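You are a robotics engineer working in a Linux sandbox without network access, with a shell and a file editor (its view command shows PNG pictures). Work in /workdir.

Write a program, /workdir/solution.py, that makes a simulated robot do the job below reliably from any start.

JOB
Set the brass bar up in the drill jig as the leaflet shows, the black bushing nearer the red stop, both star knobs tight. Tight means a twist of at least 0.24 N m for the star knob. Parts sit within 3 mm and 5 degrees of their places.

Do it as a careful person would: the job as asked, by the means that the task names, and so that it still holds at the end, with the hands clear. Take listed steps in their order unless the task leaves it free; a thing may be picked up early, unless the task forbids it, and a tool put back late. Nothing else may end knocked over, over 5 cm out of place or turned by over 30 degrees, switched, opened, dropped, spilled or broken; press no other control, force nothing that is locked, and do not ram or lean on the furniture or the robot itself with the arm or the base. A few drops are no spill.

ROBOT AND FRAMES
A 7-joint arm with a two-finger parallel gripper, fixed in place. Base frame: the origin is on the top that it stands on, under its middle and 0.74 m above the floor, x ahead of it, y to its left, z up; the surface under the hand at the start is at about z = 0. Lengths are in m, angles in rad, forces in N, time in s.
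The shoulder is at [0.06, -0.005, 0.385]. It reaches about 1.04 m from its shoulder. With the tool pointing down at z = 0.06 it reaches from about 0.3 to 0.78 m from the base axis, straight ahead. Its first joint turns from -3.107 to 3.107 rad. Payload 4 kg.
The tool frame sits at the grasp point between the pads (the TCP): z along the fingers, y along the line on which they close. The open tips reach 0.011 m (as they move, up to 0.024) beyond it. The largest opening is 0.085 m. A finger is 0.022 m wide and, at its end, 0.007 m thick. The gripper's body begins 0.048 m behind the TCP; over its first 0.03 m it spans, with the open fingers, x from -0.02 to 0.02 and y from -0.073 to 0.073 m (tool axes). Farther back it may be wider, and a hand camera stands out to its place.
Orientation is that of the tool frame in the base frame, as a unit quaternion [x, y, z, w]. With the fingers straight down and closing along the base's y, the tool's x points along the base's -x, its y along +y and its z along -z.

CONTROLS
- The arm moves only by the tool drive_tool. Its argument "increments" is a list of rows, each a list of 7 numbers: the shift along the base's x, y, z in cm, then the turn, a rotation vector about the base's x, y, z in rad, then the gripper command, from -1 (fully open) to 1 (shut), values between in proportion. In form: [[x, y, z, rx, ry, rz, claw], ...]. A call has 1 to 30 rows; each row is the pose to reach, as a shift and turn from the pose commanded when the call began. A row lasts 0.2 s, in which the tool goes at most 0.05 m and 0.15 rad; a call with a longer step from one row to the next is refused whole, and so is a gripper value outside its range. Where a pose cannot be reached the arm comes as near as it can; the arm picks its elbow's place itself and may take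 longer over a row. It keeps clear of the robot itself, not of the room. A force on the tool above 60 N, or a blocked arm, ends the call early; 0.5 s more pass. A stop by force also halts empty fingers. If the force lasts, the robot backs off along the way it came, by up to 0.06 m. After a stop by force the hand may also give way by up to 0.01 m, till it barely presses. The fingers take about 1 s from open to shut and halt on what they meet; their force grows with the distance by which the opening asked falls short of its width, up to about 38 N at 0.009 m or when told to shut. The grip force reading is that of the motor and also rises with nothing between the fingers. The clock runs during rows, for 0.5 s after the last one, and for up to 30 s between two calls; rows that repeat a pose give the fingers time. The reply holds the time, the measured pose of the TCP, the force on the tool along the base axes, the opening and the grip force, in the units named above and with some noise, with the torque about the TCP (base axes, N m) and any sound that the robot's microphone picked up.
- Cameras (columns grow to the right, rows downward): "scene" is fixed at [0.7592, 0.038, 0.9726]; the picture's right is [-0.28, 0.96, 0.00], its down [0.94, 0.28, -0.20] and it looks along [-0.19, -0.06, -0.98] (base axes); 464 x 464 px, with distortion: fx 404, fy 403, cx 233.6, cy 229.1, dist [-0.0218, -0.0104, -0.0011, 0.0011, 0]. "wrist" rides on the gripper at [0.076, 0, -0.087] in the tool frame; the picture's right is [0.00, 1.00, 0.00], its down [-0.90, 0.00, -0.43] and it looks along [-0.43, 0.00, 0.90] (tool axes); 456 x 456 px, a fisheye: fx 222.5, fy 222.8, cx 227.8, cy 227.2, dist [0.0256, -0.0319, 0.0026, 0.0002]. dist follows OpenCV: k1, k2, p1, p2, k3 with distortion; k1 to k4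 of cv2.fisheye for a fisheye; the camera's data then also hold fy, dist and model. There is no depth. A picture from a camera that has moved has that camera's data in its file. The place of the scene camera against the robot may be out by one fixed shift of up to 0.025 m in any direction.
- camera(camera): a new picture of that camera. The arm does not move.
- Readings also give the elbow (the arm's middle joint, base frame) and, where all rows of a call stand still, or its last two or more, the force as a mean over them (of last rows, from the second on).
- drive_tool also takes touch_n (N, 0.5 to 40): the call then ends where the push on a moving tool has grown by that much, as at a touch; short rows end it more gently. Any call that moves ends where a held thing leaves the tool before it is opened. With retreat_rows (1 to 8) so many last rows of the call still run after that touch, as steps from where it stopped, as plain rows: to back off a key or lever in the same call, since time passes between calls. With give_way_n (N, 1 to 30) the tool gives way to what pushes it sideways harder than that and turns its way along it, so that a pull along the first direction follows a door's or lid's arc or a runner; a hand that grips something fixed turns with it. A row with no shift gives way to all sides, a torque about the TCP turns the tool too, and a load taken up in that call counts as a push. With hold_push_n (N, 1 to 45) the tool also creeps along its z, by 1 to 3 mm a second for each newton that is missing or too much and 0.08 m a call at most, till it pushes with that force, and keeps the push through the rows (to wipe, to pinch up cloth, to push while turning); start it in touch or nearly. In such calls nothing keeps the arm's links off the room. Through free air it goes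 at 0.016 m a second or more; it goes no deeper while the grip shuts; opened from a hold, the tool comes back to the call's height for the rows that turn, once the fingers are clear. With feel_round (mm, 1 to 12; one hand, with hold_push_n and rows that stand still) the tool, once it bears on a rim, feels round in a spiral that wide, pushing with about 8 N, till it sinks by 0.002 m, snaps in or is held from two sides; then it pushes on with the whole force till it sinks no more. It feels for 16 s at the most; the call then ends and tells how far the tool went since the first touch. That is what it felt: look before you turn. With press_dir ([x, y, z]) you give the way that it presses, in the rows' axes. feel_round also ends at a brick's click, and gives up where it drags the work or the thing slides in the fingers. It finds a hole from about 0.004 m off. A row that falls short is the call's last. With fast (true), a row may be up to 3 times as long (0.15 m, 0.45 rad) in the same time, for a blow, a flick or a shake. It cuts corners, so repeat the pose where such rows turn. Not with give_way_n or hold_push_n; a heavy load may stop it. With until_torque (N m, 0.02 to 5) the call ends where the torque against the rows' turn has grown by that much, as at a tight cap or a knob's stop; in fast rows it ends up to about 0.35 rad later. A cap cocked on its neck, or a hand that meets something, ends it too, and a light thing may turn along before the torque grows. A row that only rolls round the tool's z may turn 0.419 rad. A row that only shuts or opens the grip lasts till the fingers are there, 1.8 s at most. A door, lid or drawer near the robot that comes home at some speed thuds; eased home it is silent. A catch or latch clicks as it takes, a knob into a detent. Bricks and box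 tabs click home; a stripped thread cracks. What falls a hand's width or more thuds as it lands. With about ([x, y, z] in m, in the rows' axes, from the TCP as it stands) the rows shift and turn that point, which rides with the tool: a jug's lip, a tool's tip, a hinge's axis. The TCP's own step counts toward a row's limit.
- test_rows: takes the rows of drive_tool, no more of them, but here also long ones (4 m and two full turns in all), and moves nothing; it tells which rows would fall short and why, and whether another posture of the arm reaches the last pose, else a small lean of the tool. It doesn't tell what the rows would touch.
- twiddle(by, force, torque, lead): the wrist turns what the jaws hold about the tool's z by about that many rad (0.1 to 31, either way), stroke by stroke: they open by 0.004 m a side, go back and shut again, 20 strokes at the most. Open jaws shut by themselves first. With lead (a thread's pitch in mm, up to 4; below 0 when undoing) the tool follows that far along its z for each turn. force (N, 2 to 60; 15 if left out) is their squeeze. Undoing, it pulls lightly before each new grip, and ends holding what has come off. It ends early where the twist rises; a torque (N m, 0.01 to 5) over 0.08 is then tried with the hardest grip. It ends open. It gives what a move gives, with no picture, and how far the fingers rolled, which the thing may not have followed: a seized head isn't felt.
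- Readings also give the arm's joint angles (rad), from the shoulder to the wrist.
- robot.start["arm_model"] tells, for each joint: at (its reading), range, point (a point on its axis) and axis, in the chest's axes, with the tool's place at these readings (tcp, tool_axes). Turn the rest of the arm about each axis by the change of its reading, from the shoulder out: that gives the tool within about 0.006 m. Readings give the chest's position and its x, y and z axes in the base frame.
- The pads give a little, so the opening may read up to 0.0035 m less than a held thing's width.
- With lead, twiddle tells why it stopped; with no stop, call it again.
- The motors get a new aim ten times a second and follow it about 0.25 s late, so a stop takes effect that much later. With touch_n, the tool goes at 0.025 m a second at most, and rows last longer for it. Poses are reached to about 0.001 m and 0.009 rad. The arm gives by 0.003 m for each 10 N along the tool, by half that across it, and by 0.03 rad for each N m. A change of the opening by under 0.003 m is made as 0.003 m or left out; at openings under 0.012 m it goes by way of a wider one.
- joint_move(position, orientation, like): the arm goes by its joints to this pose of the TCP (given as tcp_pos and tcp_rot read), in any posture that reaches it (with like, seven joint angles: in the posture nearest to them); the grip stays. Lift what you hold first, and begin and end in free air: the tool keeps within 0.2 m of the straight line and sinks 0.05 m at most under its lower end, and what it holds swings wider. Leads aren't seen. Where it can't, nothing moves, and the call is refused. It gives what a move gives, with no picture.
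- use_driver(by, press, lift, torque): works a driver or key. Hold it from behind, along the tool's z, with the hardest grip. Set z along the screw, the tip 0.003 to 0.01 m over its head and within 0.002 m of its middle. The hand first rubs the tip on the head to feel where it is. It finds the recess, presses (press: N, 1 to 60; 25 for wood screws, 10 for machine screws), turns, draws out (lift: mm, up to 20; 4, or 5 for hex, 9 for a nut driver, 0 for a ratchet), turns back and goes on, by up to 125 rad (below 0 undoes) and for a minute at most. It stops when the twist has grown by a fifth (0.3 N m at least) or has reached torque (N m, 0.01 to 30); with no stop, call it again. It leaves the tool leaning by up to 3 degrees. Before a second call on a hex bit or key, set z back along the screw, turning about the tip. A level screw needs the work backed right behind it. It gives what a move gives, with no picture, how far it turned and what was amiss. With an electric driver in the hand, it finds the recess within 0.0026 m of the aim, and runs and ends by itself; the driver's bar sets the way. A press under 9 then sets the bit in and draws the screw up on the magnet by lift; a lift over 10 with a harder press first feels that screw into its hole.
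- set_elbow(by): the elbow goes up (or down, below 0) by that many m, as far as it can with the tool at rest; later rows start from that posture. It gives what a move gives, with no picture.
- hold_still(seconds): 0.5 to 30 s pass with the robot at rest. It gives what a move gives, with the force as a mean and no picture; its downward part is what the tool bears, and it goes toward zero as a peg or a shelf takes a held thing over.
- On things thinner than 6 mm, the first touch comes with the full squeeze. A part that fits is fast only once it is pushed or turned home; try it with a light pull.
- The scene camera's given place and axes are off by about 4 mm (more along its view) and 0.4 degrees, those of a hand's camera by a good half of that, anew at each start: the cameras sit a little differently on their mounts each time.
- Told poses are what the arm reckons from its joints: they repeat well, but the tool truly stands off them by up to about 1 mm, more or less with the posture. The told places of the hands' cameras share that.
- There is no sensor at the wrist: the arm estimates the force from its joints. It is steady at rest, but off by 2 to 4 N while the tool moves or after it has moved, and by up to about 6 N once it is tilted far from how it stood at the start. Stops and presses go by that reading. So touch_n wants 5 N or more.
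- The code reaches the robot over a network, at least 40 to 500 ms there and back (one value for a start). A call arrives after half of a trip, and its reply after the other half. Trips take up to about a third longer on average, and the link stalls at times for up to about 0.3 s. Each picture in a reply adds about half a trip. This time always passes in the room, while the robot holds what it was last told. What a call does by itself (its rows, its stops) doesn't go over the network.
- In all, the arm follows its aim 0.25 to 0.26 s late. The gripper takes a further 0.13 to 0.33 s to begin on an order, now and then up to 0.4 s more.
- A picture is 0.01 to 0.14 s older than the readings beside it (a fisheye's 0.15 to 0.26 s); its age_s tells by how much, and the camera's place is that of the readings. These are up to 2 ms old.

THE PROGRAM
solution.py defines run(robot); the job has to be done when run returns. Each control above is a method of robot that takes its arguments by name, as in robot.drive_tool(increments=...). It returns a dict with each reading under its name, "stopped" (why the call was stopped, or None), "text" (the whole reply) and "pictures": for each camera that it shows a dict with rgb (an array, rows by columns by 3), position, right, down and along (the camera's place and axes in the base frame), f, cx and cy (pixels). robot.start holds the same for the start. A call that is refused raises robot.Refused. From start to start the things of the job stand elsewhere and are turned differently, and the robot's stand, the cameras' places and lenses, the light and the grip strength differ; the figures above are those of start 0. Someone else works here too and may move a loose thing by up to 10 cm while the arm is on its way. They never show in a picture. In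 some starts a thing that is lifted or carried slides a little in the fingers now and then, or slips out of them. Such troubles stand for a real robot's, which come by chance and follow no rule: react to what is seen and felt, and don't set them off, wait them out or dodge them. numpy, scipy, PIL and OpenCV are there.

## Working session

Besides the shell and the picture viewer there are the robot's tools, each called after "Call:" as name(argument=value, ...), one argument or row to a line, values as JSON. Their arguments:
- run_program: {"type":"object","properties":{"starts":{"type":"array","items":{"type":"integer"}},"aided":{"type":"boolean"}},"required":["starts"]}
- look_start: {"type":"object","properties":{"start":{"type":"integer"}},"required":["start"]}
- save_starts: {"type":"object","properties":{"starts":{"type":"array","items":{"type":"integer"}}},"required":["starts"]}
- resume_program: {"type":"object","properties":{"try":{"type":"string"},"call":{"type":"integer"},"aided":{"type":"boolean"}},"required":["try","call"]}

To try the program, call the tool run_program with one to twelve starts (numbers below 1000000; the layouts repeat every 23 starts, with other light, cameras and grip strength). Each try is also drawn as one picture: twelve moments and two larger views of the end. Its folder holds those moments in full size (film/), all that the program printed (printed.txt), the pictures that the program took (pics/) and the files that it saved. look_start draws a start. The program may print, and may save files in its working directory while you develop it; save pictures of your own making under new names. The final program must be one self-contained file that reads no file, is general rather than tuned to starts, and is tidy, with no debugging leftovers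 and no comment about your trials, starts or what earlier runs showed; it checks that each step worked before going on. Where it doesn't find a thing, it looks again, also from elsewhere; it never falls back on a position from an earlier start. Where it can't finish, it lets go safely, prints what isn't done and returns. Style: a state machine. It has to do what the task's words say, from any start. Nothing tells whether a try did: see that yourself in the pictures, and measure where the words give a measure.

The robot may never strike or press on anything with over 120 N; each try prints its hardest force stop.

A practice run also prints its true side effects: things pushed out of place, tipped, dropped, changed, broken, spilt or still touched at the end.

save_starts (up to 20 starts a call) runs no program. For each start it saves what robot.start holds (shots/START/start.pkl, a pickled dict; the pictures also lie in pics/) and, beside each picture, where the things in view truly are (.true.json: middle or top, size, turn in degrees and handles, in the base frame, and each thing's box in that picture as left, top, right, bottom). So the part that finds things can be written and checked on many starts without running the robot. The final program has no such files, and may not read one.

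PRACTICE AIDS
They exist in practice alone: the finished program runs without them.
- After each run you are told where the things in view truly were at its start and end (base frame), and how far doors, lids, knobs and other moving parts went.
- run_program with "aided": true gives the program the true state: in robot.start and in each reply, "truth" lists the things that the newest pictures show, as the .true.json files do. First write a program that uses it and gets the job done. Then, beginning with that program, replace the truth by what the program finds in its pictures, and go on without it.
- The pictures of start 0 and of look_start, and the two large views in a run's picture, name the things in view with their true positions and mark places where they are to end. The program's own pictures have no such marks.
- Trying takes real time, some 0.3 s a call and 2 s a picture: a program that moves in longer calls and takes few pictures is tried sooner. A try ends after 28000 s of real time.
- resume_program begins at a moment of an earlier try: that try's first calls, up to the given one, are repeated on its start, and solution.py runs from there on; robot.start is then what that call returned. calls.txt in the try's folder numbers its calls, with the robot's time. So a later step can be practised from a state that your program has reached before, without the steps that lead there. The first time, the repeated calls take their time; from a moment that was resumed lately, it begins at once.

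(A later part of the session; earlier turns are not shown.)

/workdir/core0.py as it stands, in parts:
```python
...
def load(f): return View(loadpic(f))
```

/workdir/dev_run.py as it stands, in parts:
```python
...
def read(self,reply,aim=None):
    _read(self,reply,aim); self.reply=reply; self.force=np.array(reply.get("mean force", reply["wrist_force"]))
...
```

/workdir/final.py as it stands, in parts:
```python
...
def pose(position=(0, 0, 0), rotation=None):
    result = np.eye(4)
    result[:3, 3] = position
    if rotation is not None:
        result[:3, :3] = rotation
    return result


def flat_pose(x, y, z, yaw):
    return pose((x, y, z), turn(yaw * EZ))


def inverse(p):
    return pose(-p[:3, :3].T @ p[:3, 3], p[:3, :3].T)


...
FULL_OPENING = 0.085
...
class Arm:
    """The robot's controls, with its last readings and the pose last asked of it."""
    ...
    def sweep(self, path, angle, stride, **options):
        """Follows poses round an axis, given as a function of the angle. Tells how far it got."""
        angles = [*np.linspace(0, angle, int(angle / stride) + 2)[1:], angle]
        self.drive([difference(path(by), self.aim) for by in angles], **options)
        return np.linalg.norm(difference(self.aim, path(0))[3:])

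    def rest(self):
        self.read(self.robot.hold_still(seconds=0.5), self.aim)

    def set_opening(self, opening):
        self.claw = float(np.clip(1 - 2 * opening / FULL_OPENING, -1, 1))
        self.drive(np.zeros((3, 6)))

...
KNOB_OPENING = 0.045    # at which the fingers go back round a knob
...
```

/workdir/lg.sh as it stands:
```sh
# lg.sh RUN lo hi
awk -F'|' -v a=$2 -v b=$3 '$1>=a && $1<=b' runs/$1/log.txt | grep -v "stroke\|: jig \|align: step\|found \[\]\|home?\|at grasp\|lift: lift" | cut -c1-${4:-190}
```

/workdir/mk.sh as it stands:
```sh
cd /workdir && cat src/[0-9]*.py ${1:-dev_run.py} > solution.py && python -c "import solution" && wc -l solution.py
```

```bash
cd /workdir && sh lg.sh 029_start205 265 340 190 | head -40; echo; grep -B8 -A8 "no way to carry" runs/029_start194/log.txt | cut -c1-190 | head -40; grep -n -A3 "inspect brass" runs/029_start195/log.txt | cut -c1-190 | head -20
```

```text
267|591 pick: hover [-0.2 -0.5 -0.  -0.   0.  -6.8] 0.42
269|597 pick: closed 0.0195 23.5 [-0.3  0.5 -3.4]
274|609 set_down: held [-0.3  0.4 -0.1  0.  -0.3  0.1] 0.16 0.0195 T[0.6 0.5 0.5]/90
276|616 set_down: set down [-0.4  0.3  0.5 -0.  -1.4  0. ] [2.6 2.4 1. ] stopped in row 12: the force o
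285|629 inspect: inspect gold drill bushing [226.3  33.   16. ] [-100.6   42.2  100.4] 0.37 0.41 T[-1.  -0.3 -0.4]/90
285|629 plan_grasp: plan 2.62 direct open 0.038 tilts [65.  25.1] grip [ 1.8  0.  39.6] [  -0. -155.   -0.]
286|634 pick: TROUBLE found no way to the gold drill bushing 
293|644 inspect: inspect gold drill bushing [226.7  33.2  16. ] [-100.8   41.9  100.6] 0.37 0.41 T[-0.9 -0.1 -0.4]/90
293|644 plan_grasp: plan 2.55 direct open 0.038 tilts [65.  25.1] grip [ 1.8  0.  39.6] [  -0. -155.   -0.]
294|648 pick: TROUBLE found no way to the gold drill bushing 
301|658 inspect: inspect gold drill bushing [226.6  33.   16. ] [-35.4 -84.9 -35.5] 0.37 0.41 T[-0.9 -0.2 -0.4]/90
301|658 plan_grasp: plan 2.49 direct open 0.038 tilts [65.  25.1] grip [ 1.8  0.  39.6] [  -0. -155.   -0.]
302|663 pick: TROUBLE found no way to the gold drill bushing 
309|673 inspect: inspect gold drill bushing [226.5  33.   16. ] [-35.1 -85.  -35.2] 0.37 0.41 T[-0.9 -0.3 -0.4]/90
309|673 plan_grasp: plan 2.63 direct open 0.038 tilts [65.  25.1] grip [ 1.8  0.  39.6] [  -0. -155.   -0.]
310|677 pick: TROUBLE found no way to the gold drill bushing 
317|687 inspect: inspect gold drill bushing [226.8  33.2  16. ] [-100.9   41.7  100.7] 0.39 0.43 T[-0.9  0.  -0.4]/90
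317|687 plan_grasp: plan 2.53 direct open 0.038 tilts [65.  25.1] grip [ 1.8  0.  39.6] [  -0. -155.   -0.]
318|692 pick: TROUBLE found no way to the gold drill bushing 
325|702 inspect: inspect gold drill bushing [226.5  33.1  16. ] [-100.9   41.8  100.7] 0.35 0.39 T[-1.  -0.2 -0.4]/90
325|702 plan_grasp: plan 2.53 direct open 0.038 tilts [65.  25.1] grip [ 1.8  0.  39.6] [  -0. -155.   -0.]
326|706 pick: TROUBLE found no way to the gold drill bushing 
333|717 inspect: inspect gold drill bushing [226.6  33.1  16. ] [-100.8   41.9  100.6] 0.37 0.41 T[-0.9 -0.2 -0.4]/90
333|717 plan_grasp: plan 2.63 direct open 0.038 tilts [65.  25.1] grip [ 1.8  0.  39.6] [  -0. -155.   -0.]
334|721 pick: TROUBLE found no way to the gold drill bushing 

171|323 inspect: inspect brass bar [-73.  193.8  10.4] [-121.7   11.1  121.8] 0.6 0.69 T[-0.7  0.9 -0.2]/24
171|323 inspect: found []
171|323 inspect: home? 247.2 10.5 0.0
171|323 plan_grasp: plan 1.35 direct open 0.038 tilts [25. 25.] grip [-54.4   0.   -5.8] [ 0. 65.  0.]
176|340 pick: hover [ 0.3 -0.1 -0.  -0.  -0.  -0.9] 0.52
177|343 pick: at grasp [-0.1  0.5  0.1 -3.9 -0.6  1.6] None [ 0.2 -0.3  0.4]
178|345 pick: closed 0.0201 31.9 [-0.1 -0.5  0.3]
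179|347 lift: lift 0.0201 [ 0.5 -0.9 -4.7] None
180|348 carry: TROUBLE found no way to carry the brass bar 
181|351 carry: TROUBLE found no way to carry the brass bar 
186|364 set_down: held [ 0.  -0.6 -0.   0.2 -0.  -0.5] 0.11 0.0195 T[ 0.1 -0.8  0.5]/41
188|370 set_down: set down [-0.5  0.5  0.8 -0.9 -3.   3.6] [ 0.5 -0.8  1.5] stopped in row 13: the force o
197|384 inspect: inspect brass bar [  42.8 -240.7    9.8] [-100.9   41.6  101. ] 0.56 0.6 T[-0.4  0.5 -0.2]/18
197|384 inspect: found []
197|384 inspect: home? 203.4 44.8 0.0
197|384 plan_grasp: plan 0.96 direct open 0.038 tilts [0.  0.1] grip [60.   0.  17.6] [ -0. -90.  -0.]
201|405 pick: hover [-0.3 -0.1 -0.  -0.1 -0.1  0.7] 0.44
202|408 pick: at grasp [-0.4 -0.6 -0.3  0.1  0.1 -4.5] None [-0.9 -0.6 -0.2]
77:213|453 inspect: inspect brass bar [ 93.4 204.6  10.1] [ 0.9 89.9 -0.9] 0.61 0.69 T[-0.4  0.2 -0.2]/180
78-213|453 inspect: found []
79-213|453 inspect: home? 258.5 1.2 0.0
80-217|481 drag: drag [ 17. -17.   0.] [ 0.2  0.3  1.2  1.8 -0.8  5.8] [0.  0.7 1.2] stopped in row 20: the force o
--
82:227|500 inspect: inspect brass bar [ 92.8 192.2  10.1] [126.7  -1.2 126.9] 0.48 0.51 T[-1.1  0.  -0.2]/108
83-227|500 inspect: found []
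84-227|500 inspect: home? 248.6 1.1 0.0
85-227|500 plan_grasp: plan 1.6 direct open 0.026 tilts [15.   0.1] grip [60.   0.  20.6] [ -0. -90.  -0.]
```

```bash
cd /workdir && export OMP_NUM_THREADS=1 OPENBLAS_NUM_THREADS=1 && cat > tq2.py <<'E'
import pickle,glob,re,numpy as np,os
def views(run):
    with open(run+'/views.pkl','rb') as f:
        while True:
            try: e=pickle.load(f)
            except EOFError: return
            if 'state' in e: e.pop('image'); yield e
rows=[]
for run in sorted(glob.glob('runs/02[5-9]_start*')):
    if not os.path.exists(run+'/data.pkl') or not os.path.exists(run+'/views.pkl'): continue
    R=pickle.load(open(run+'/data.pkl','rb')); C=R['calls']
    L={int(l.split('|')[0]):l for l in R['lines'] if ': stroke' in l or 'TWIST' in l}
    tot=None
    for v in views(run):
        def yaw():
            T=[t for t in v['truth'] if t['name']=='star knob' and 'centre' in t]
            t=min(T,key=lambda t:np.linalg.norm(np.array(t['centre'])-v['tool'][:3,3])); return t['yaw'],t['centre'][2]
        if v['state']=='align' and v['load']=='star knob': y,_=yaw(); tot=0; seq=[]; y0=y
        elif v['call'] in L and tot is not None:
            l=L[v['call']]; y1,z=yaw(); d=(y-y1+90)%360-90; tot+=d; y=y1
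            k=next(j for j in range(v['call']-1,0,-1) if C[j][0]=='drive_tool' and C[j][1]['increments'][0][6]>-0.02+0.2)
            tag='P' if 'TWIST' in l else ('S' if 'True' in l else '-')
            seq.append((tot,tag,v['state'][0],C[k][2]['grip_force']))
        elif v['state']=='check_seat' and tot:
            rows.append((seq[-1][3],run[5:],' '.join('%s%s%.0f'%(s[2],s[1],s[0]-2160) for s in seq if s[0]>2100))); tot=None
for r in sorted(rows): print('%.0f'%r[0],*r[1:])
E
python tq2.py
```

```text
20 026_start157 r--57 r-23 rS23 dS24 d-25
21 027_start175 r--58 rS18 d-22 d-24
21 029_start157 r-17 r-23 dS24 dS24 dP28
21 029_start175 rS23 d-25 d-26 dP26
21 029_start157 r--55 r-23 rS24 d-25 dS25 dP17 r-23 dS24 dS24
21 029_start175 r--58 rS17 dS19 d-22 dP10 rS22 dS22 d-23
21 027_start175 r--48 rS21 d-22 d-23
22 026_start157 r--57 r-23 rS24 dS25 dS25
22 029_start160 r--58 rS21 dS22 dS22 dP11 rS18 dS22 dS25
22 026_start160 r--55 r-25 rS26 dS27 dS27
22 027_start156 r--49 rS18 d-21 dS22
22 026_start160 r-11 rS19 dS19 d-25
22 027_start156 r--56 r-21 rS22 dS23 dS24
22 029_start160 rS11 dS20 d-25 dP27
23 025_start149 r--55 rS26 dS26 dS25
23 025_start149 r--56 r-25 rS26 dS26 dS28
23 029_start200 r--56 r-20 dS21 dS22 dP12 rS21 d-23 dS23
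24 029_start200 r--54 rS17 dS24 dS24 dP28
25 026_start158 r--39 rS19 dS21 dS21
26 026_start155 r--41 rS22 dS24 dS25
26 026_start155 r--54 rS24 dS24 dS25
26 026_start158 r--54 rS19 dS21 d-27
28 025_start139 r--54 r-21 rS24 d-31 dS32
28 025_start139 r--55 rS22 dS24 dS26
28 029_start195 r--55 rS23 dS23 dS29 dP18 rS24 dS25 dS27
28 026_start152 r--55 rS24 dS24 dS25
28 026_start152 r--57 rS24 dS24 dS24
29 025_start146 r--56 rS25 dS25 dS25
29 029_start195 r--57 rS21 dS23 dS25 dP32
29 025_start146 r--55 rS24 dS24 dS26
31 026_start153 r--54 rS23 dS24 dS26
31 026_start159 r--54 rS12 dS22 dS22
31 026_start159 r--54 rS25 dS26 dS27
31 026_start153 r--54 rS16 dS20 dS21
31 029_start204 r--38 rS22 d-32 dS32 dP24 rS24 dS27 dS27
31 025_start141 rS22 dS23 dS23
32 029_start204 r--56 rS21 dS24 dS26 dP35
32 029_start194 r--57 rS25 dS25 dS26 dP14 r-28 dS27 dS27
32 025_start141 r-17 dS28 dS29
32 029_start194 r--57 r-25 rS27 dS29 d-36 dP39
33 026_start154 r--55 rS21 dS23 dS25
33 026_start154 rS17 dS19 dS22
34 029_start196 r--55 r-24 rS26 dS28 dS29 dP35
35 029_start196 r--51 rS21 dS23 dS24 dP12 rS24 dS25 dS35
38 025_start147 r--56 rS16 dS20 dS22
38 027_start177 r--56 rS22 dS31 dS33
38 029_start197 r--57 rS21 dS22 dS23 dP32
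39 025_start147 r--56 rS16 dS21 dS23
39 027_start177 r--50 rS22 dS24 dS25
39 029_start197 r--55 rS24 dS24 dS24 dP12 rS21 dS39 dS39
41 025_start138 r--57 rS20 dS23 dS24
41 025_start138 r--55 rS21 dS22 dS23
42 026_start174 r--56 rS22 dS23 dS24
43 026_start174 r--56 rS23 dS25 dS26
44 025_start142 r--10 rS17 dS22 dS24
44 025_start142 r--55 rS17 dS22 dS24
45 025_start150 r--54 r-25 rS25 dS26 dS27
45 025_start150 r--56 rS23 dS28 dS27
```

```bash
cd /workdir && for r in 175 197; do grep "draw_tight: stroke\|window" runs/029_start$r/log.txt | head -3 | cut -c1-110; done; grep -n "" runs/029_start197/calls.txt | sed -n '1,3p'; cat > dev_law.py <<'E'

def run(robot):
    arm=Arm(robot); arm.claw=1-2*KNOB_OPENING/FULL_OPENING
    def knob():
        arm.rest(); T=[t for t in robot.camera(camera='wrist')['truth'] if t['name']=='star knob']
        t=min(T,key=lambda t:np.linalg.norm(np.array(t['centre'])-arm.pose[:3,3])); return t
    k=knob(); S=dict(y=k['yaw'],a=0.0); stud=pose(k['centre']); grasp=inverse(stud)@arm.pose; S['h']=0.0
    tool=lambda a: stud@flat_pose(0,0,0,-a)@grasp
    def angle():
        y=knob()['yaw']; S['a']+=(S['y']-y+180)%360-180; S['y']=y; return round(S['a'])
    def goto(a):
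        h=S['h']; d=a-h
        if abs(d)>0.01: arm.sweep(lambda by: tool(h+np.sign(d)*by),abs(d),0.14)
        S['h']=a
    def stroke(d,stride,opening=0,**o):
        goto(-1.2 if d>0 else -0.2); h=S['h']; arm.set_opening(opening); g=arm.reply['grip_force']
        done=arm.sweep(lambda by: tool(h+np.sign(d)*by),abs(d),stride,**o); S['h']=h+np.sign(d)*done; st=arm.stopped
        arm.set_opening(KNOB_OPENING); return '%s%.0f>%d'%('S' if st else '-',np.degrees(done),angle()),g
    EXPERIMENT
E
cat > ex.py <<'E'
import sys,subprocess,textwrap
s=open('dev_law.py').read().replace('    EXPERIMENT',textwrap.indent(open(sys.argv[1]).read(),'    '))
open('dev_law_.py','w').write(s); subprocess.run(['sh','mk.sh','dev_run.py dev_law_.py'])
E
cat > e1.txt <<'E'
print('loosen',stroke(-0.9,0.1))
for rep in range(3):
    out=[]
    for T in (0.12,0.12,0.18,0.18,0.24,0.24,0.3,0.3,0.36,0.36,0.45,0.45,0.55,0.55,0.7,0.7):
        out.append('%.2f:%s'%(T,stroke(0.52,0.02,until_torque=T)[0]))
    print(' '.join(out))
    print('loosen',stroke(-np.radians(S['a']+33),0.1))
E
python ex.py e1.txt
```

```text
364|706 start_thread: window 2.7 2.7 7.9
560|1067 draw_tight: stroke 0.52 39.9 lag 29 False yaw 46 [45.0] T[-0.5  0.  -0.5]/0
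566|1079 draw_tight: stroke 0.52 40.4 lag 29 False yaw 45 [44.0] T[-0.3 -0.1 -0.5]/0
316|679 start_thread: window 2.7 2.7 7.5
511|1066 draw_tight: stroke 0.03 38.4 lag 0 True yaw 37 [37.0] T[-1.   0.1 -0.4]/0
516|1074 draw_tight: stroke 0.0 38.4 lag 0 True yaw 37 [36.0] T[-1.  -0.1 -0.4]/0
1:1 1.3 s hold_still
2:2 1.7 s camera
3:3 6.2 s joint_move
2329 solution.py
```

```bash
cd /workdir && ls && ls runs | tail -30 && wc -l src/*.py && cat e1.txt && cat dev_law.py && cat ex.py
```

```text
c1.py
c2.py
cal10.npy
core0.py
crop.py
dev_aided.py
dev_collect.py
dev_drop.py
dev_law.py
dev_law_.py
dev_rev.py
dev_room.py
dev_run.py
dev_twist.py
dv.py
e.py
e1.txt
ed1.py
ed2.py
ex.py
fin.py
final.py
final_028.py
h1.py
h10.py
h2.py
h3.py
h4.pkl
h4.py
h5.py
h6.py
h7.py
h8.py
h9.py
held.pkl
k1.py
kin0.py
lab.py
lg.sh
lib0.py
m1.py
m2.py
m3.py
m4.py
meas.py
mk.sh
mont.py
o.png
p1.py
pics
r0.py
r1.py
r2.pkl
r2.py
r3.py
r4.py
r5.py
r6.py
r7.py
r8.py
rect.py
reg.pkl
runs
shots
sl.py
sl2.py
slides.py
solution.py
src
src_018
src_022
src_024
src_026
src_028
st.py
start0
t1.py
t2.py
t3.py
t4.py
t5.py
t6.py
t7.py
t8.py
tq.py
tq2.py
tr.py
tw.py
u1.py
u10.py
u2.py
u3.py
u4.py
u5.py
u6.py
u7.py
u8.py
u9.py
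v
v1.py
v2.py
v3.py
v4.py
v5.py
z1.py
026_start155
026_start156
026_start157
026_start158
026_start159
026_start160
026_start174
027_start156
027_start175
027_start177
028_start184
028_start185
028_start186
028_start187
028_start188
028_start189
028_start190
028_start191
028_start192
028_start193
029_start157
029_start160
029_start175
029_start194
029_start195
029_start196
029_start197
029_start200
029_start204
029_start205
     6 src/00_head.py
   218 src/10_geometry.py
    89 src/20_things.py
   179 src/25_kinds.py
   232 src/30_vision.py
   229 src/35_finding.py
   268 src/40_arm.py
   188 src/50_plan.py
   178 src/55_site.py
   667 src/60_job.py
  2254 total
print('loosen',stroke(-0.9,0.1))
for rep in range(3):
    out=[]
    for T in (0.12,0.12,0.18,0.18,0.24,0.24,0.3,0.3,0.36,0.36,0.45,0.45,0.55,0.55,0.7,0.7):
        out.append('%.2f:%s'%(T,stroke(0.52,0.02,until_torque=T)[0]))
    print(' '.join(out))
    print('loosen',stroke(-np.radians(S['a']+33),0.1))

def run(robot):
    arm=Arm(robot); arm.claw=1-2*KNOB_OPENING/FULL_OPENING
    def knob():
        arm.rest(); T=[t for t in robot.camera(camera='wrist')['truth'] if t['name']=='star knob']
        t=min(T,key=lambda t:np.linalg.norm(np.array(t['centre'])-arm.pose[:3,3])); return t
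    k=knob(); S=dict(y=k['yaw'],a=0.0); stud=pose(k['centre']); grasp=inverse(stud)@arm.pose; S['h']=0.0
    tool=lambda a: stud@flat_pose(0,0,0,-a)@grasp
    def angle():
        y=knob()['yaw']; S['a']+=(S['y']-y+180)%360-180; S['y']=y; return round(S['a'])
    def goto(a):
        h=S['h']; d=a-h
        if abs(d)>0.01: arm.sweep(lambda by: tool(h+np.sign(d)*by),abs(d),0.14)
        S['h']=a
    def stroke(d,stride,opening=0,**o):
        goto(-1.2 if d>0 else -0.2); h=S['h']; arm.set_opening(opening); g=arm.reply['grip_force']
        done=arm.sweep(lambda by: tool(h+np.sign(d)*by),abs(d),stride,**o); S['h']=h+np.sign(d)*done; st=arm.stopped
        arm.set_opening(KNOB_OPENING); return '%s%.0f>%d'%('S' if st else '-',np.degrees(done),angle()),g
    EXPERIMENT
import sys,subprocess,textwrap
s=open('dev_law.py').read().replace('    EXPERIMENT',textwrap.indent(open(sys.argv[1]).read(),'    '))
open('dev_law_.py','w').write(s); subprocess.run(['sh','mk.sh','dev_run.py dev_law_.py'])
```

```bash
cd /workdir && cat src/00_head.py src/10_geometry.py src/20_things.py src/25_kinds.py
```

```text
"""Sets the brass bar up in the drill jig, in the order that the leaflet shows.

Things are found by laying their edges over the wrist camera's pictures. Grasps and paths are
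checked against a model of the arm, the hand and what stands on the bench. Lengths are in m,
except where a shape is written down, which is in mm.
"""
from dataclasses import dataclass, replace
from functools import cached_property
from itertools import product

import cv2
import numpy as np
from scipy.spatial import KDTree
from scipy.spatial.transform import Rotation

MM = 0.001
EY, EZ = np.eye(3)[1:]


# ---------------------------------------------------------------- poses and shapes

def unit(v):
    return v / (np.linalg.norm(v, axis=-1, keepdims=True) + 1e-12)


def turn(vector):
    """Rotation matrix of a rotation vector."""
    return cv2.Rodrigues(np.asarray(vector, float))[0]


def turn_vector(matrix):
    return Rotation.from_matrix(matrix).as_rotvec()


def pose(position=(0, 0, 0), rotation=None):
    result = np.eye(4)
    result[:3, 3] = position
    if rotation is not None:
        result[:3, :3] = rotation
    return result


def flat_pose(x, y, z, yaw):
    return pose((x, y, z), turn(yaw * EZ))


def inverse(p):
    return pose(-p[:3, :3].T @ p[:3, 3], p[:3, :3].T)


def apply(p, points):
    return np.asarray(points) @ p[:3, :3].T + p[:3, 3]


def shifted(p, by):
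    return pose(p[:3, 3] + by, p[:3, :3])


def nudged(p, step):
    """The pose shifted by step[:3] and turned by step[3:] about its own origin."""
    return pose(p[:3, 3] + step[:3], turn(step[3:]) @ p[:3, :3])


def difference(a, b):
    """The step that nudges pose b into pose a."""
    return np.r_[a[:3, 3] - b[:3, 3], turn_vector(a[:3, :3] @ b[:3, :3].T)]


def angle_between(a, b):
    return np.arccos(np.clip(unit(a) @ unit(b), -1, 1))


def circle(count, phase=0.0):
    angles = phase + np.arange(count) * 2 * np.pi / count
    return np.c_[np.cos(angles), np.sin(angles), np.zeros(count)]


class Solids:
    """A set of convex solids, each given by its bounding planes (normal, offset)."""

    def __init__(self, solids=()):
        self.solids = list(solids)
        self.planes = np.vstack(self.solids) if self.solids else np.zeros((0, 4))
        self.starts = np.cumsum([0] + [len(s) for s in self.solids[:-1]])

    def __add__(self, other):
        return Solids(self.solids + other.solids)

    def at(self, p):
        normals = self.planes[:, :3] @ p[:3, :3].T
        planes = np.c_[normals, self.planes[:, 3] + normals @ p[:3, 3]]
        return Solids(np.split(planes, self.starts[1:]))

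    def grown(self, by):
        return Solids([solid + (0, 0, 0, by) for solid in self.solids])

    def distance(self, points):
        """Distance of each point from the nearest solid; below zero inside."""
        heights = self.planes[:, :3] @ points.T - self.planes[:, 3:]
        return np.maximum.reduceat(heights, self.starts).min(axis=0)

    def gap(self, points):
        """The least distance of any of the points."""
        low, high = points.min(axis=0), points.max(axis=0)
        normals, offsets = self.planes[:, :3], self.planes[:, 3]
        bounds = np.maximum.reduceat(np.minimum(normals * low, normals * high).sum(axis=1) - offsets,
                                     self.starts)
        least = np.inf
        for i in bounds.argsort():
            if bounds[i] >= least:
                break
            solid = self.solids[i]
            least = min(least, (solid[:, :3] @ points.T - solid[:, 3:]).max(axis=0).min())
        return least

    def tops(self, points):
        """The height of the highest solid over or under each point, and 0 where there is none."""
        rise = self.planes[:, 2:3]
        reach = (self.planes[:, 3:] - self.planes[:, :2] @ points[:, :2].T) / np.where(rise, rise, 1e-9)
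        top = np.minimum.reduceat(np.where(rise >= 0, reach, np.inf), self.starts)
        bottom = np.maximum.reduceat(np.where(rise < 0, reach, -1.0), self.starts)
        return np.where(top > bottom, top, 0).max(axis=0, initial=0)

    def hide(self, points, eye, slack=0.3 * MM):
        """Which points are hidden from the eye."""
        if not self.solids or not len(points):
            return np.zeros(len(points), bool)
        if len(points) > 600:
            return np.concatenate([self.hide(some, eye, slack)
                                   for some in np.array_split(points, len(points) // 300)])
        height = self.planes[:, :3] @ points.T - self.planes[:, 3:] + slack
        rate = self.planes[:, :3] @ (eye - points).T
        crossing = -height / np.where(np.abs(rate) < 1e-12, 1e-12, rate)
        enter = np.maximum.reduceat(np.where(rate < 0, crossing, 0.0), self.starts)
        leave = np.minimum.reduceat(np.where(rate >= 0, crossing, 1.0), self.starts)
        return ((np.maximum(enter, 0) < np.minimum(leave, 1))).any(axis=0)


NO_SOLIDS = Solids()


class Shape:
    """A rigid thing: its solids, and points along the edges that a camera can see of it.

    Sizes are handed over in mm. Round pieces stand along the shape's z axis.
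    """

    def __init__(self, spacing=2.0):
        self.spacing = spacing
        self.body = Solids()
        self.points = np.zeros((0, 3))
        self.tangents = np.zeros((0, 3))
        self.flanks = np.zeros((0, 5))      # a point of a cylinder's axis, its radius, the side
        self.hulls = []                     # the corners of each solid

    @cached_property
    def corners(self):
        return np.vstack(self.hulls)

    def _count(self, length):
        return max(1, int(length / self.spacing + 0.37))

    def _edges(self, points, tangents):
        self.points = np.vstack([self.points, points * MM])
        self.tangents = np.vstack([self.tangents, np.broadcast_to(tangents, points.shape)])

    def line(self, a, b):
        a, b = np.array(a, float), np.array(b, float)
        count = self._count(np.linalg.norm(b - a))
        self._edges(a + np.outer((np.arange(count) + 0.5) / count, b - a), unit(b - a))
        return self

    def outline(self, corners):
        for a, b in zip(corners, np.roll(corners, -1, axis=0)):
            self.line(a, b)
        return self

    def ring(self, x, y, z, radius):
        spokes = circle(max(8, self._count(2 * np.pi * radius)))
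        self._edges(spokes * radius + (x, y, z), np.cross(EZ, spokes))
        return self

    def prism(self, face, along, edges=True):
        """A convex face swept along a vector."""
        face, along = np.array(face, float), np.array(along, float)
        middle = face.mean(axis=0) + along / 2
        cap = unit(np.cross(face[1] - face[0], face[2] - face[1]))
        normals = np.vstack([unit(np.cross(np.roll(face, -1, axis=0) - face, along)), cap, cap])
        anchors = np.vstack([face, face[0], face[0] + along])
        normals *= np.sign(((anchors - middle) * normals).sum(axis=1))[:, None]
        self.body += Solids([np.c_[normals, (normals * anchors).sum(axis=1) * MM]])
        self.hulls.append(np.vstack([face, face + along]) * MM)
        if edges:
            self.outline(face).outline(face + along)
            for corner in face:
                self.line(corner, corner + along)
        return self

    def box(self, x0, x1, y0, y1, z0, z1, edges=True):
        face = [(x0, y0, z0), (x1, y0, z0), (x1, y1, z0), (x0, y1, z0)]
        return self.prism(face, (0, 0, z1 - z0), edges)

    def flank(self, x, y, radius, z0, z1):
        """The two lines along which a round face turns out of sight."""
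        count = self._count(z1 - z0)
        rows = [(x * MM, y * MM, (z0 + (z1 - z0) * (i + 0.5) / count) * MM, radius * MM, side)
                for i in range(count) for side in (-1, 1)]
        self.flanks = np.vstack([self.flanks, rows])
        return self

    def cylinder(self, x, y, radius, z0, z1, edges=True):
        self.prism(circle(12) * radius + (x, y, z0), (0, 0, z1 - z0), edges=False)
        if edges:
            self.ring(x, y, z0, radius).ring(x, y, z1, radius).flank(x, y, radius, z0, z1)
        return self

    def contour(self, eye):
        """Edge points and tangents for an eye given in the shape's frame, hidden ones too."""
        axis, radius, side = self.flanks[:, :3], self.flanks[:, 3:4], self.flanks[:, 4:]
        toward = (eye - axis) * (1, 1, 0)
        lean = np.minimum(radius / (np.linalg.norm(toward, axis=1, keepdims=True) + 1e-9), 1)
        out = lean * unit(toward) + side * np.sqrt(1 - lean ** 2) * np.cross(EZ, unit(toward))
        return (np.vstack([self.points, axis + radius * out]),
                np.vstack([self.tangents, np.tile(EZ, (len(axis), 1))]))


# ---------------------------------------------------------------- the things on the bench
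# The jig's frame lies on the bench top under the middle of the jig base; the red stop is at -x.

BOARD_TOP, BASE_TOP, DOWEL_TOP, POST_TOP, PLATE_TOP, STUD_TOP = 6, 26, 33, 65, 75, 84
BOARD = (-170, 430, -82, 168)
RACK = (378, 412, -41, 104, BOARD_TOP, 16)
PIN_SOCKET = pose(np.array((395, 83, BOARD_TOP)) * MM)      # in the rack, where the pin is kept


def jig_shape(spacing):
    shape = Shape(spacing).box(-88, 88, -54.9, 54.9, BOARD_TOP + 1, BASE_TOP - 0.3)
    shape.box(-80, -62.1, -13.7, 13.7, BASE_TOP, 59).ring(66.6, 0, BASE_TOP - 0.3, 5.2)
    for side in (-1, 1):
        shape.cylinder(0, 38 * side, 7.8, BASE_TOP, POST_TOP - 0.5)
        shape.cylinder(0, 38 * side, 3.8, POST_TOP, STUD_TOP - 1.8)
        for x in (-45, 45):
            shape.cylinder(x, 14 * side, 2.4, BASE_TOP, DOWEL_TOP)
    return shape


def board_shape(spacing):
    x0, x1, y0, y1 = BOARD
    shape = Shape(spacing).box(*BOARD, 0, BOARD_TOP, edges=False).box(*RACK)
    shape.outline([(x, y, BOARD_TOP) for x, y in ((x0, y0), (x1, y0), (x1, y1), (x0, y1))])
    for x in (-35, 35):
        shape.box(x - 5, x + 5, 105, 145, BOARD_TOP, 21, edges=False)
    return shape


def leaflet_shape():
    """The leaflet leans on a rest. The space behind it is kept out of as well."""
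    shape = Shape(12).prism([(-210, -99.9, 0), (-210, 97, 0), (-210, 50, 259)], (420, 0, 0), False)
    shape.box(-350, 500, 110, 600, 0, 260, edges=False)
    return shape.outline([(-210, -97, 5), (210, -97, 5), (210, 50, 259), (-210, 50, 259)])


def tub_shape():
    shape = Shape(10).box(-133.5, 133.5, -148.5, 148.5, 0, 99, edges=False)
    for side in (-1, 1):
        shape.line((133.5 * side, -125, 99), (133.5 * side, 125, 99))
        shape.line((-110, 148.5 * side, 99), (110, 148.5 * side, 99))
    return shape


def vee_shape():
    shape = Shape()
    for side in (-1, 1):
        half = [(0, 0), (21.9 * side, 0), (21.9 * side, 29.8), (16 * side, 29.8), (0, 13.8)]
        shape.prism([(-11.9, y, z) for y, z in half], (23.8, 0, 0), edges=False)
    profile = [(-21.9, 0), (21.9, 0), (21.9, 29.8), (16, 29.8), (0, 13.8), (-16, 29.8), (-21.9, 29.8)]
    for x in (-11.85, 11.85):
        shape.outline([(x, y, z) for y, z in profile])
    for y, z in profile:
        shape.line((-11.9, y, z), (11.9, y, z))
    return shape


def plate_shape():
    shape = Shape(3).box(-28.85, 28.85, -51.9, 51.9, 0.2, 9.8)
    for z in (0.2, 9.8):
        for side in (-1, 1):
            shape.ring(15 * side, 0, z, 7.15).ring(0, 38 * side, z, 4.35)
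    return shape


def bushing_shape(bore):
    return Shape(1.5).cylinder(0, 0, 6.7, 1, 10).cylinder(0, 0, 9.95, 10, 21.8).ring(0, 0, 21.8, bore)


def knob_shape():
    """The head shows six lobes and a chamfer, but bears on things like a cylinder."""
    shape = Shape().cylinder(0, 0, 9.6, 0, 14).cylinder(0, 0, 15.2, 14, 24.3, edges=False)
    rim = circle(48) * (16 - 0.95 * np.cos(np.arange(48) * np.pi / 4))[:, None]
    shape.outline(rim + (0, 0, 14)).outline(rim + (0, 0, 24.3))
    for x, y, _ in 12 * circle(6, np.pi / 6):
        shape.flank(x, y, 5, 14, 24.3)
    shape.hulls += [(16 * circle(12) + (0, 0, z)) * MM for z in (14, 26)]
    return shape


JIG, COARSE_JIG = jig_shape(2.5), jig_shape(8)
KIT_BOARD = board_shape(10)
LABEL = Shape().box(70, 190, -77, -63, 0, BOARD_TOP + 10, False).body
LEAFLET, TUB = leaflet_shape(), tub_shape()
BENCH = Solids([np.array([[0.0, 0.0, 1.0, 0.0]])])
STAND = (Shape().box(-95, 122, -131, 218, 66, 102, False).cylinder(0, 0, 100, 0, 66, False)
         .cylinder(60, 0, 50, 100, 330, False).cylinder(-50, 180, 45, 100, 900, False).body)


def spins(count):
    return np.array([flat_pose(0, 0, 0, 2 * np.pi * i / count) for i in range(count)])


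@dataclass
class Hold:
    """Two opposite faces or lines of a part that the pads can pinch. Sizes are in mm."""
    width: float
    middle: tuple           # of the touched patch, half way between the pads
    half_size: tuple        # of that patch: across and along the part's z
    yaw: float = 0.0        # 0 closes along the part's y
    cost: float = 0.0
    deepest: float = 9      # how far the fingertips may reach past the middle


@dataclass(eq=False)
class Kind:
    """A sort of part. Its z axis points up when it is in its seat, or runs along the bar."""
    name: str
    colour: str
    shape: Shape
    symmetries: np.ndarray  # the turns that leave it looking the same
    holds: list
    leans: list             # the rotation vectors in degrees at which it can rest on a top
    rolls: bool = True      # whether it rests at any turn about its z axis

    @cached_property
    def middle(self):
        return (self.shape.corners.min(axis=0) + self.shape.corners.max(axis=0)) / 2

    @cached_property
    def radius(self):
        return np.linalg.norm(self.shape.corners - self.middle, axis=1).max()

    @cached_property
    def skin(self):
        """Some points that cover its outside."""
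        return np.vstack([self.shape.corners, self.shape.points[::5]])

    @property
    def is_round(self):
        return len(self.symmetries) >= 24

    def resting(self, rotation):
        """Its pose with this rotation, lying on z = 0 with its middle over the origin."""
        x, y, _ = rotation @ self.middle
        return pose((-x, -y, -(self.shape.corners @ rotation[2]).min()), rotation)

    @cached_property
    def rests(self):
        return [self.resting(turn(np.radians(lean))) for lean in self.leans]

    @cached_property
    def guesses(self):
        """For each rest, its poses at all the headings that look different."""
        count = 12 * int(self.radius / 0.011 + 1)
        guesses = []
        for rest in self.rests:
            turned = spins(count) @ rest
            period = next((i for i in range(1, count) if self.offset(turned[i], rest)[1] < 0.01), count)
            guesses.append(turned[:period])
        return guesses

    @cached_property
    def attitudes(self):
        """Poses with its middle at the origin: those at rest, and between them ones at any slant."""
        step = np.clip(0.009 / self.radius, 0.2, 0.5)
        kept = np.vstack(self.guesses)[:, :3, :3]
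        for rotation in Rotation.random(2000, 0).as_matrix():
            traces = np.einsum("aij,bij->ab", kept, rotation @ self.symmetries[:, :3, :3])
            if traces.max() < 1 + 2 * np.cos(step):
                kept = np.vstack([kept, [rotation]])
        return np.array([pose(-rotation @ self.middle, rotation) for rotation in kept])

    def levelled(self, place):
        """The place, turned about the part's middle into the nearest of its rests."""
        turns = np.vstack([self.symmetries, spins(360)]) if self.rolls else self.symmetries
        ups = np.vstack([(rest @ turns)[:, 2, :3] for rest in self.rests]) @ place[:3, :3].T
        up = ups[ups[:, 2].argmax()]
        rotation = turn(unit(np.cross(up, EZ)) * angle_between(up, EZ)) @ place[:3, :3]
        return pose(apply(place, self.middle) - rotation @ self.middle, rotation)

    def nearest_twin(self, place, wanted):
        """Of the poses that look the same as the place, the one turned least from the wanted."""
        twins = place @ self.symmetries
        twin = twins[np.einsum("nij,ij->n", twins[:, :3, :3], wanted[:3, :3]).argmax()]
        if self.is_round:
            twin = twin @ flat_pose(0, 0, 0, difference(wanted, twin)[3:] @ twin[:3, 2])
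        return twin

    def squared_up(self, place):
        """The same place, with a round part spun so that its y axis is level."""
        if not self.is_round or abs(place[2, 2]) > 0.999:
            return place
        return place @ flat_pose(0, 0, 0, np.arctan2(place[2, 1], place[2, 0]))

    def offset(self, place, wanted):
        """How far its middle is from where it is wanted, and by what angle it is turned."""
        twin = self.nearest_twin(place, wanted)
        return (np.linalg.norm(apply(twin, self.middle) - apply(wanted, self.middle)),
                np.linalg.norm(difference(twin, wanted)[3:]))


def either_way_up(turns, height):
    return np.vstack([turns, turns @ pose((0, 0, height * MM), turn(np.pi * EY))])


UPRIGHT, LYING, TOPPLING, UPSIDE_DOWN = (0, 0, 0), (0, 90, 0), (0, 110, 0), (0, 180, 0)
VEE = Kind("vee block", "grey", vee_shape(), spins(2),
           [Hold(44, (0, 0, 19), (10, 9)), Hold(24, (0, 0, 11), (20, 8), np.pi / 2, 0.3)],
           [UPRIGHT, LYING, (90, 0, 0), UPSIDE_DOWN], rolls=False)
PIN = Kind("stop pin", "grey", Shape(1.5).cylinder(0, 0, 4.9, 0.5, 55.5), either_way_up(spins(24), 56),
           [Hold(10, (0, 0, 46), (0, 8))], [UPRIGHT, LYING])
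BAR = Kind("brass bar", "brass", Shape(2.5).cylinder(0, 0, 9.8, 0.2, 119.8),
           either_way_up(spins(24), 120),
           [Hold(20, (0, 0, 60), (0, 11)), Hold(20, (0, 0, 80), (0, 11), 0, 0.4)], [LYING])
PLATE = Kind("bushing plate", "blue", plate_shape(), either_way_up(spins(2), 10),
             [Hold(58, (0, 0, 5), (11, 5), np.pi / 2)], [UPRIGHT], rolls=False)
BLACK_BUSHING, GOLD_BUSHING = (
    Kind(f"{name} drill bushing", colour, bushing_shape(bore), spins(24),
         [Hold(20, (0, 0, 16), (0, 6))], [UPRIGHT, LYING, (0, 72, 0), UPSIDE_DOWN])
    for name, colour, bore in (("black", "grey", 3.05), ("gold", "brass", 3.45)))
KNOB = Kind("star knob", "grey", knob_shape(), spins(6),
            [Hold(32, (0, 0, 20), (0, 4.4), yaw, deepest=4.5) for yaw in (0, np.pi / 2)],
            [UPRIGHT, LYING, (90, 0, 0), (0, 63, 0), (63, 0, 0), UPSIDE_DOWN])


@dataclass(eq=False)
class Seat:
    """Where a part belongs in the jig's frame, and how far it goes down to get there."""
    name: str
    kind: Kind
    place: np.ndarray
    depth: float


def seat(name, kind, position, depth, lean=UPRIGHT):
    return Seat(name, kind, pose(np.array(position) * MM, turn(np.radians(lean))), depth * MM)


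SEATS = [
    seat("vee block by the red stop", VEE, (-45, 0, BASE_TOP), DOWEL_TOP - BASE_TOP),
    seat("vee block by the pin", VEE, (45, 0, BASE_TOP), DOWEL_TOP - BASE_TOP),
    seat("stop pin", PIN, (66.6, 0, BASE_TOP - 14), 14),
    seat("brass bar", BAR, (-60, 0, 54.1), 24, LYING),
    seat("bushing plate", PLATE, (0, 0, POST_TOP), STUD_TOP - POST_TOP),
    seat("black bushing", BLACK_BUSHING, (-15, 0, POST_TOP), 10),
    seat("gold bushing", GOLD_BUSHING, (15, 0, POST_TOP), 10),
    seat("first star knob", KNOB, (0, 38, PLATE_TOP), STUD_TOP - PLATE_TOP),
    seat("second star knob", KNOB, (0, -38, PLATE_TOP), STUD_TOP - PLATE_TOP),
]


@dataclass(eq=False)
class Part:
    kind: Kind
    place: np.ndarray       # in the base frame, as last seen
    share: float = 0.0      # of its edges that were found there
    merit: float = 0.0      # that share, weighed by how well its colour suits
    seat: Seat = None
    inspected: bool = False     # seen from close by
    certain: bool = False       # known to be there by more than its colour and edges

    @property
    def middle(self):
        return apply(self.place, self.kind.middle)

    @property
    def body(self):
        return self.kind.shape.body.at(self.place)

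    @property
    def is_real(self):
        return bool(self.seat) or self.certain or self.inspected or self.merit > 0.25

    def is_among(self, parts, within):
        return any(np.linalg.norm(self.middle - part.middle) < within for part in parts)
```

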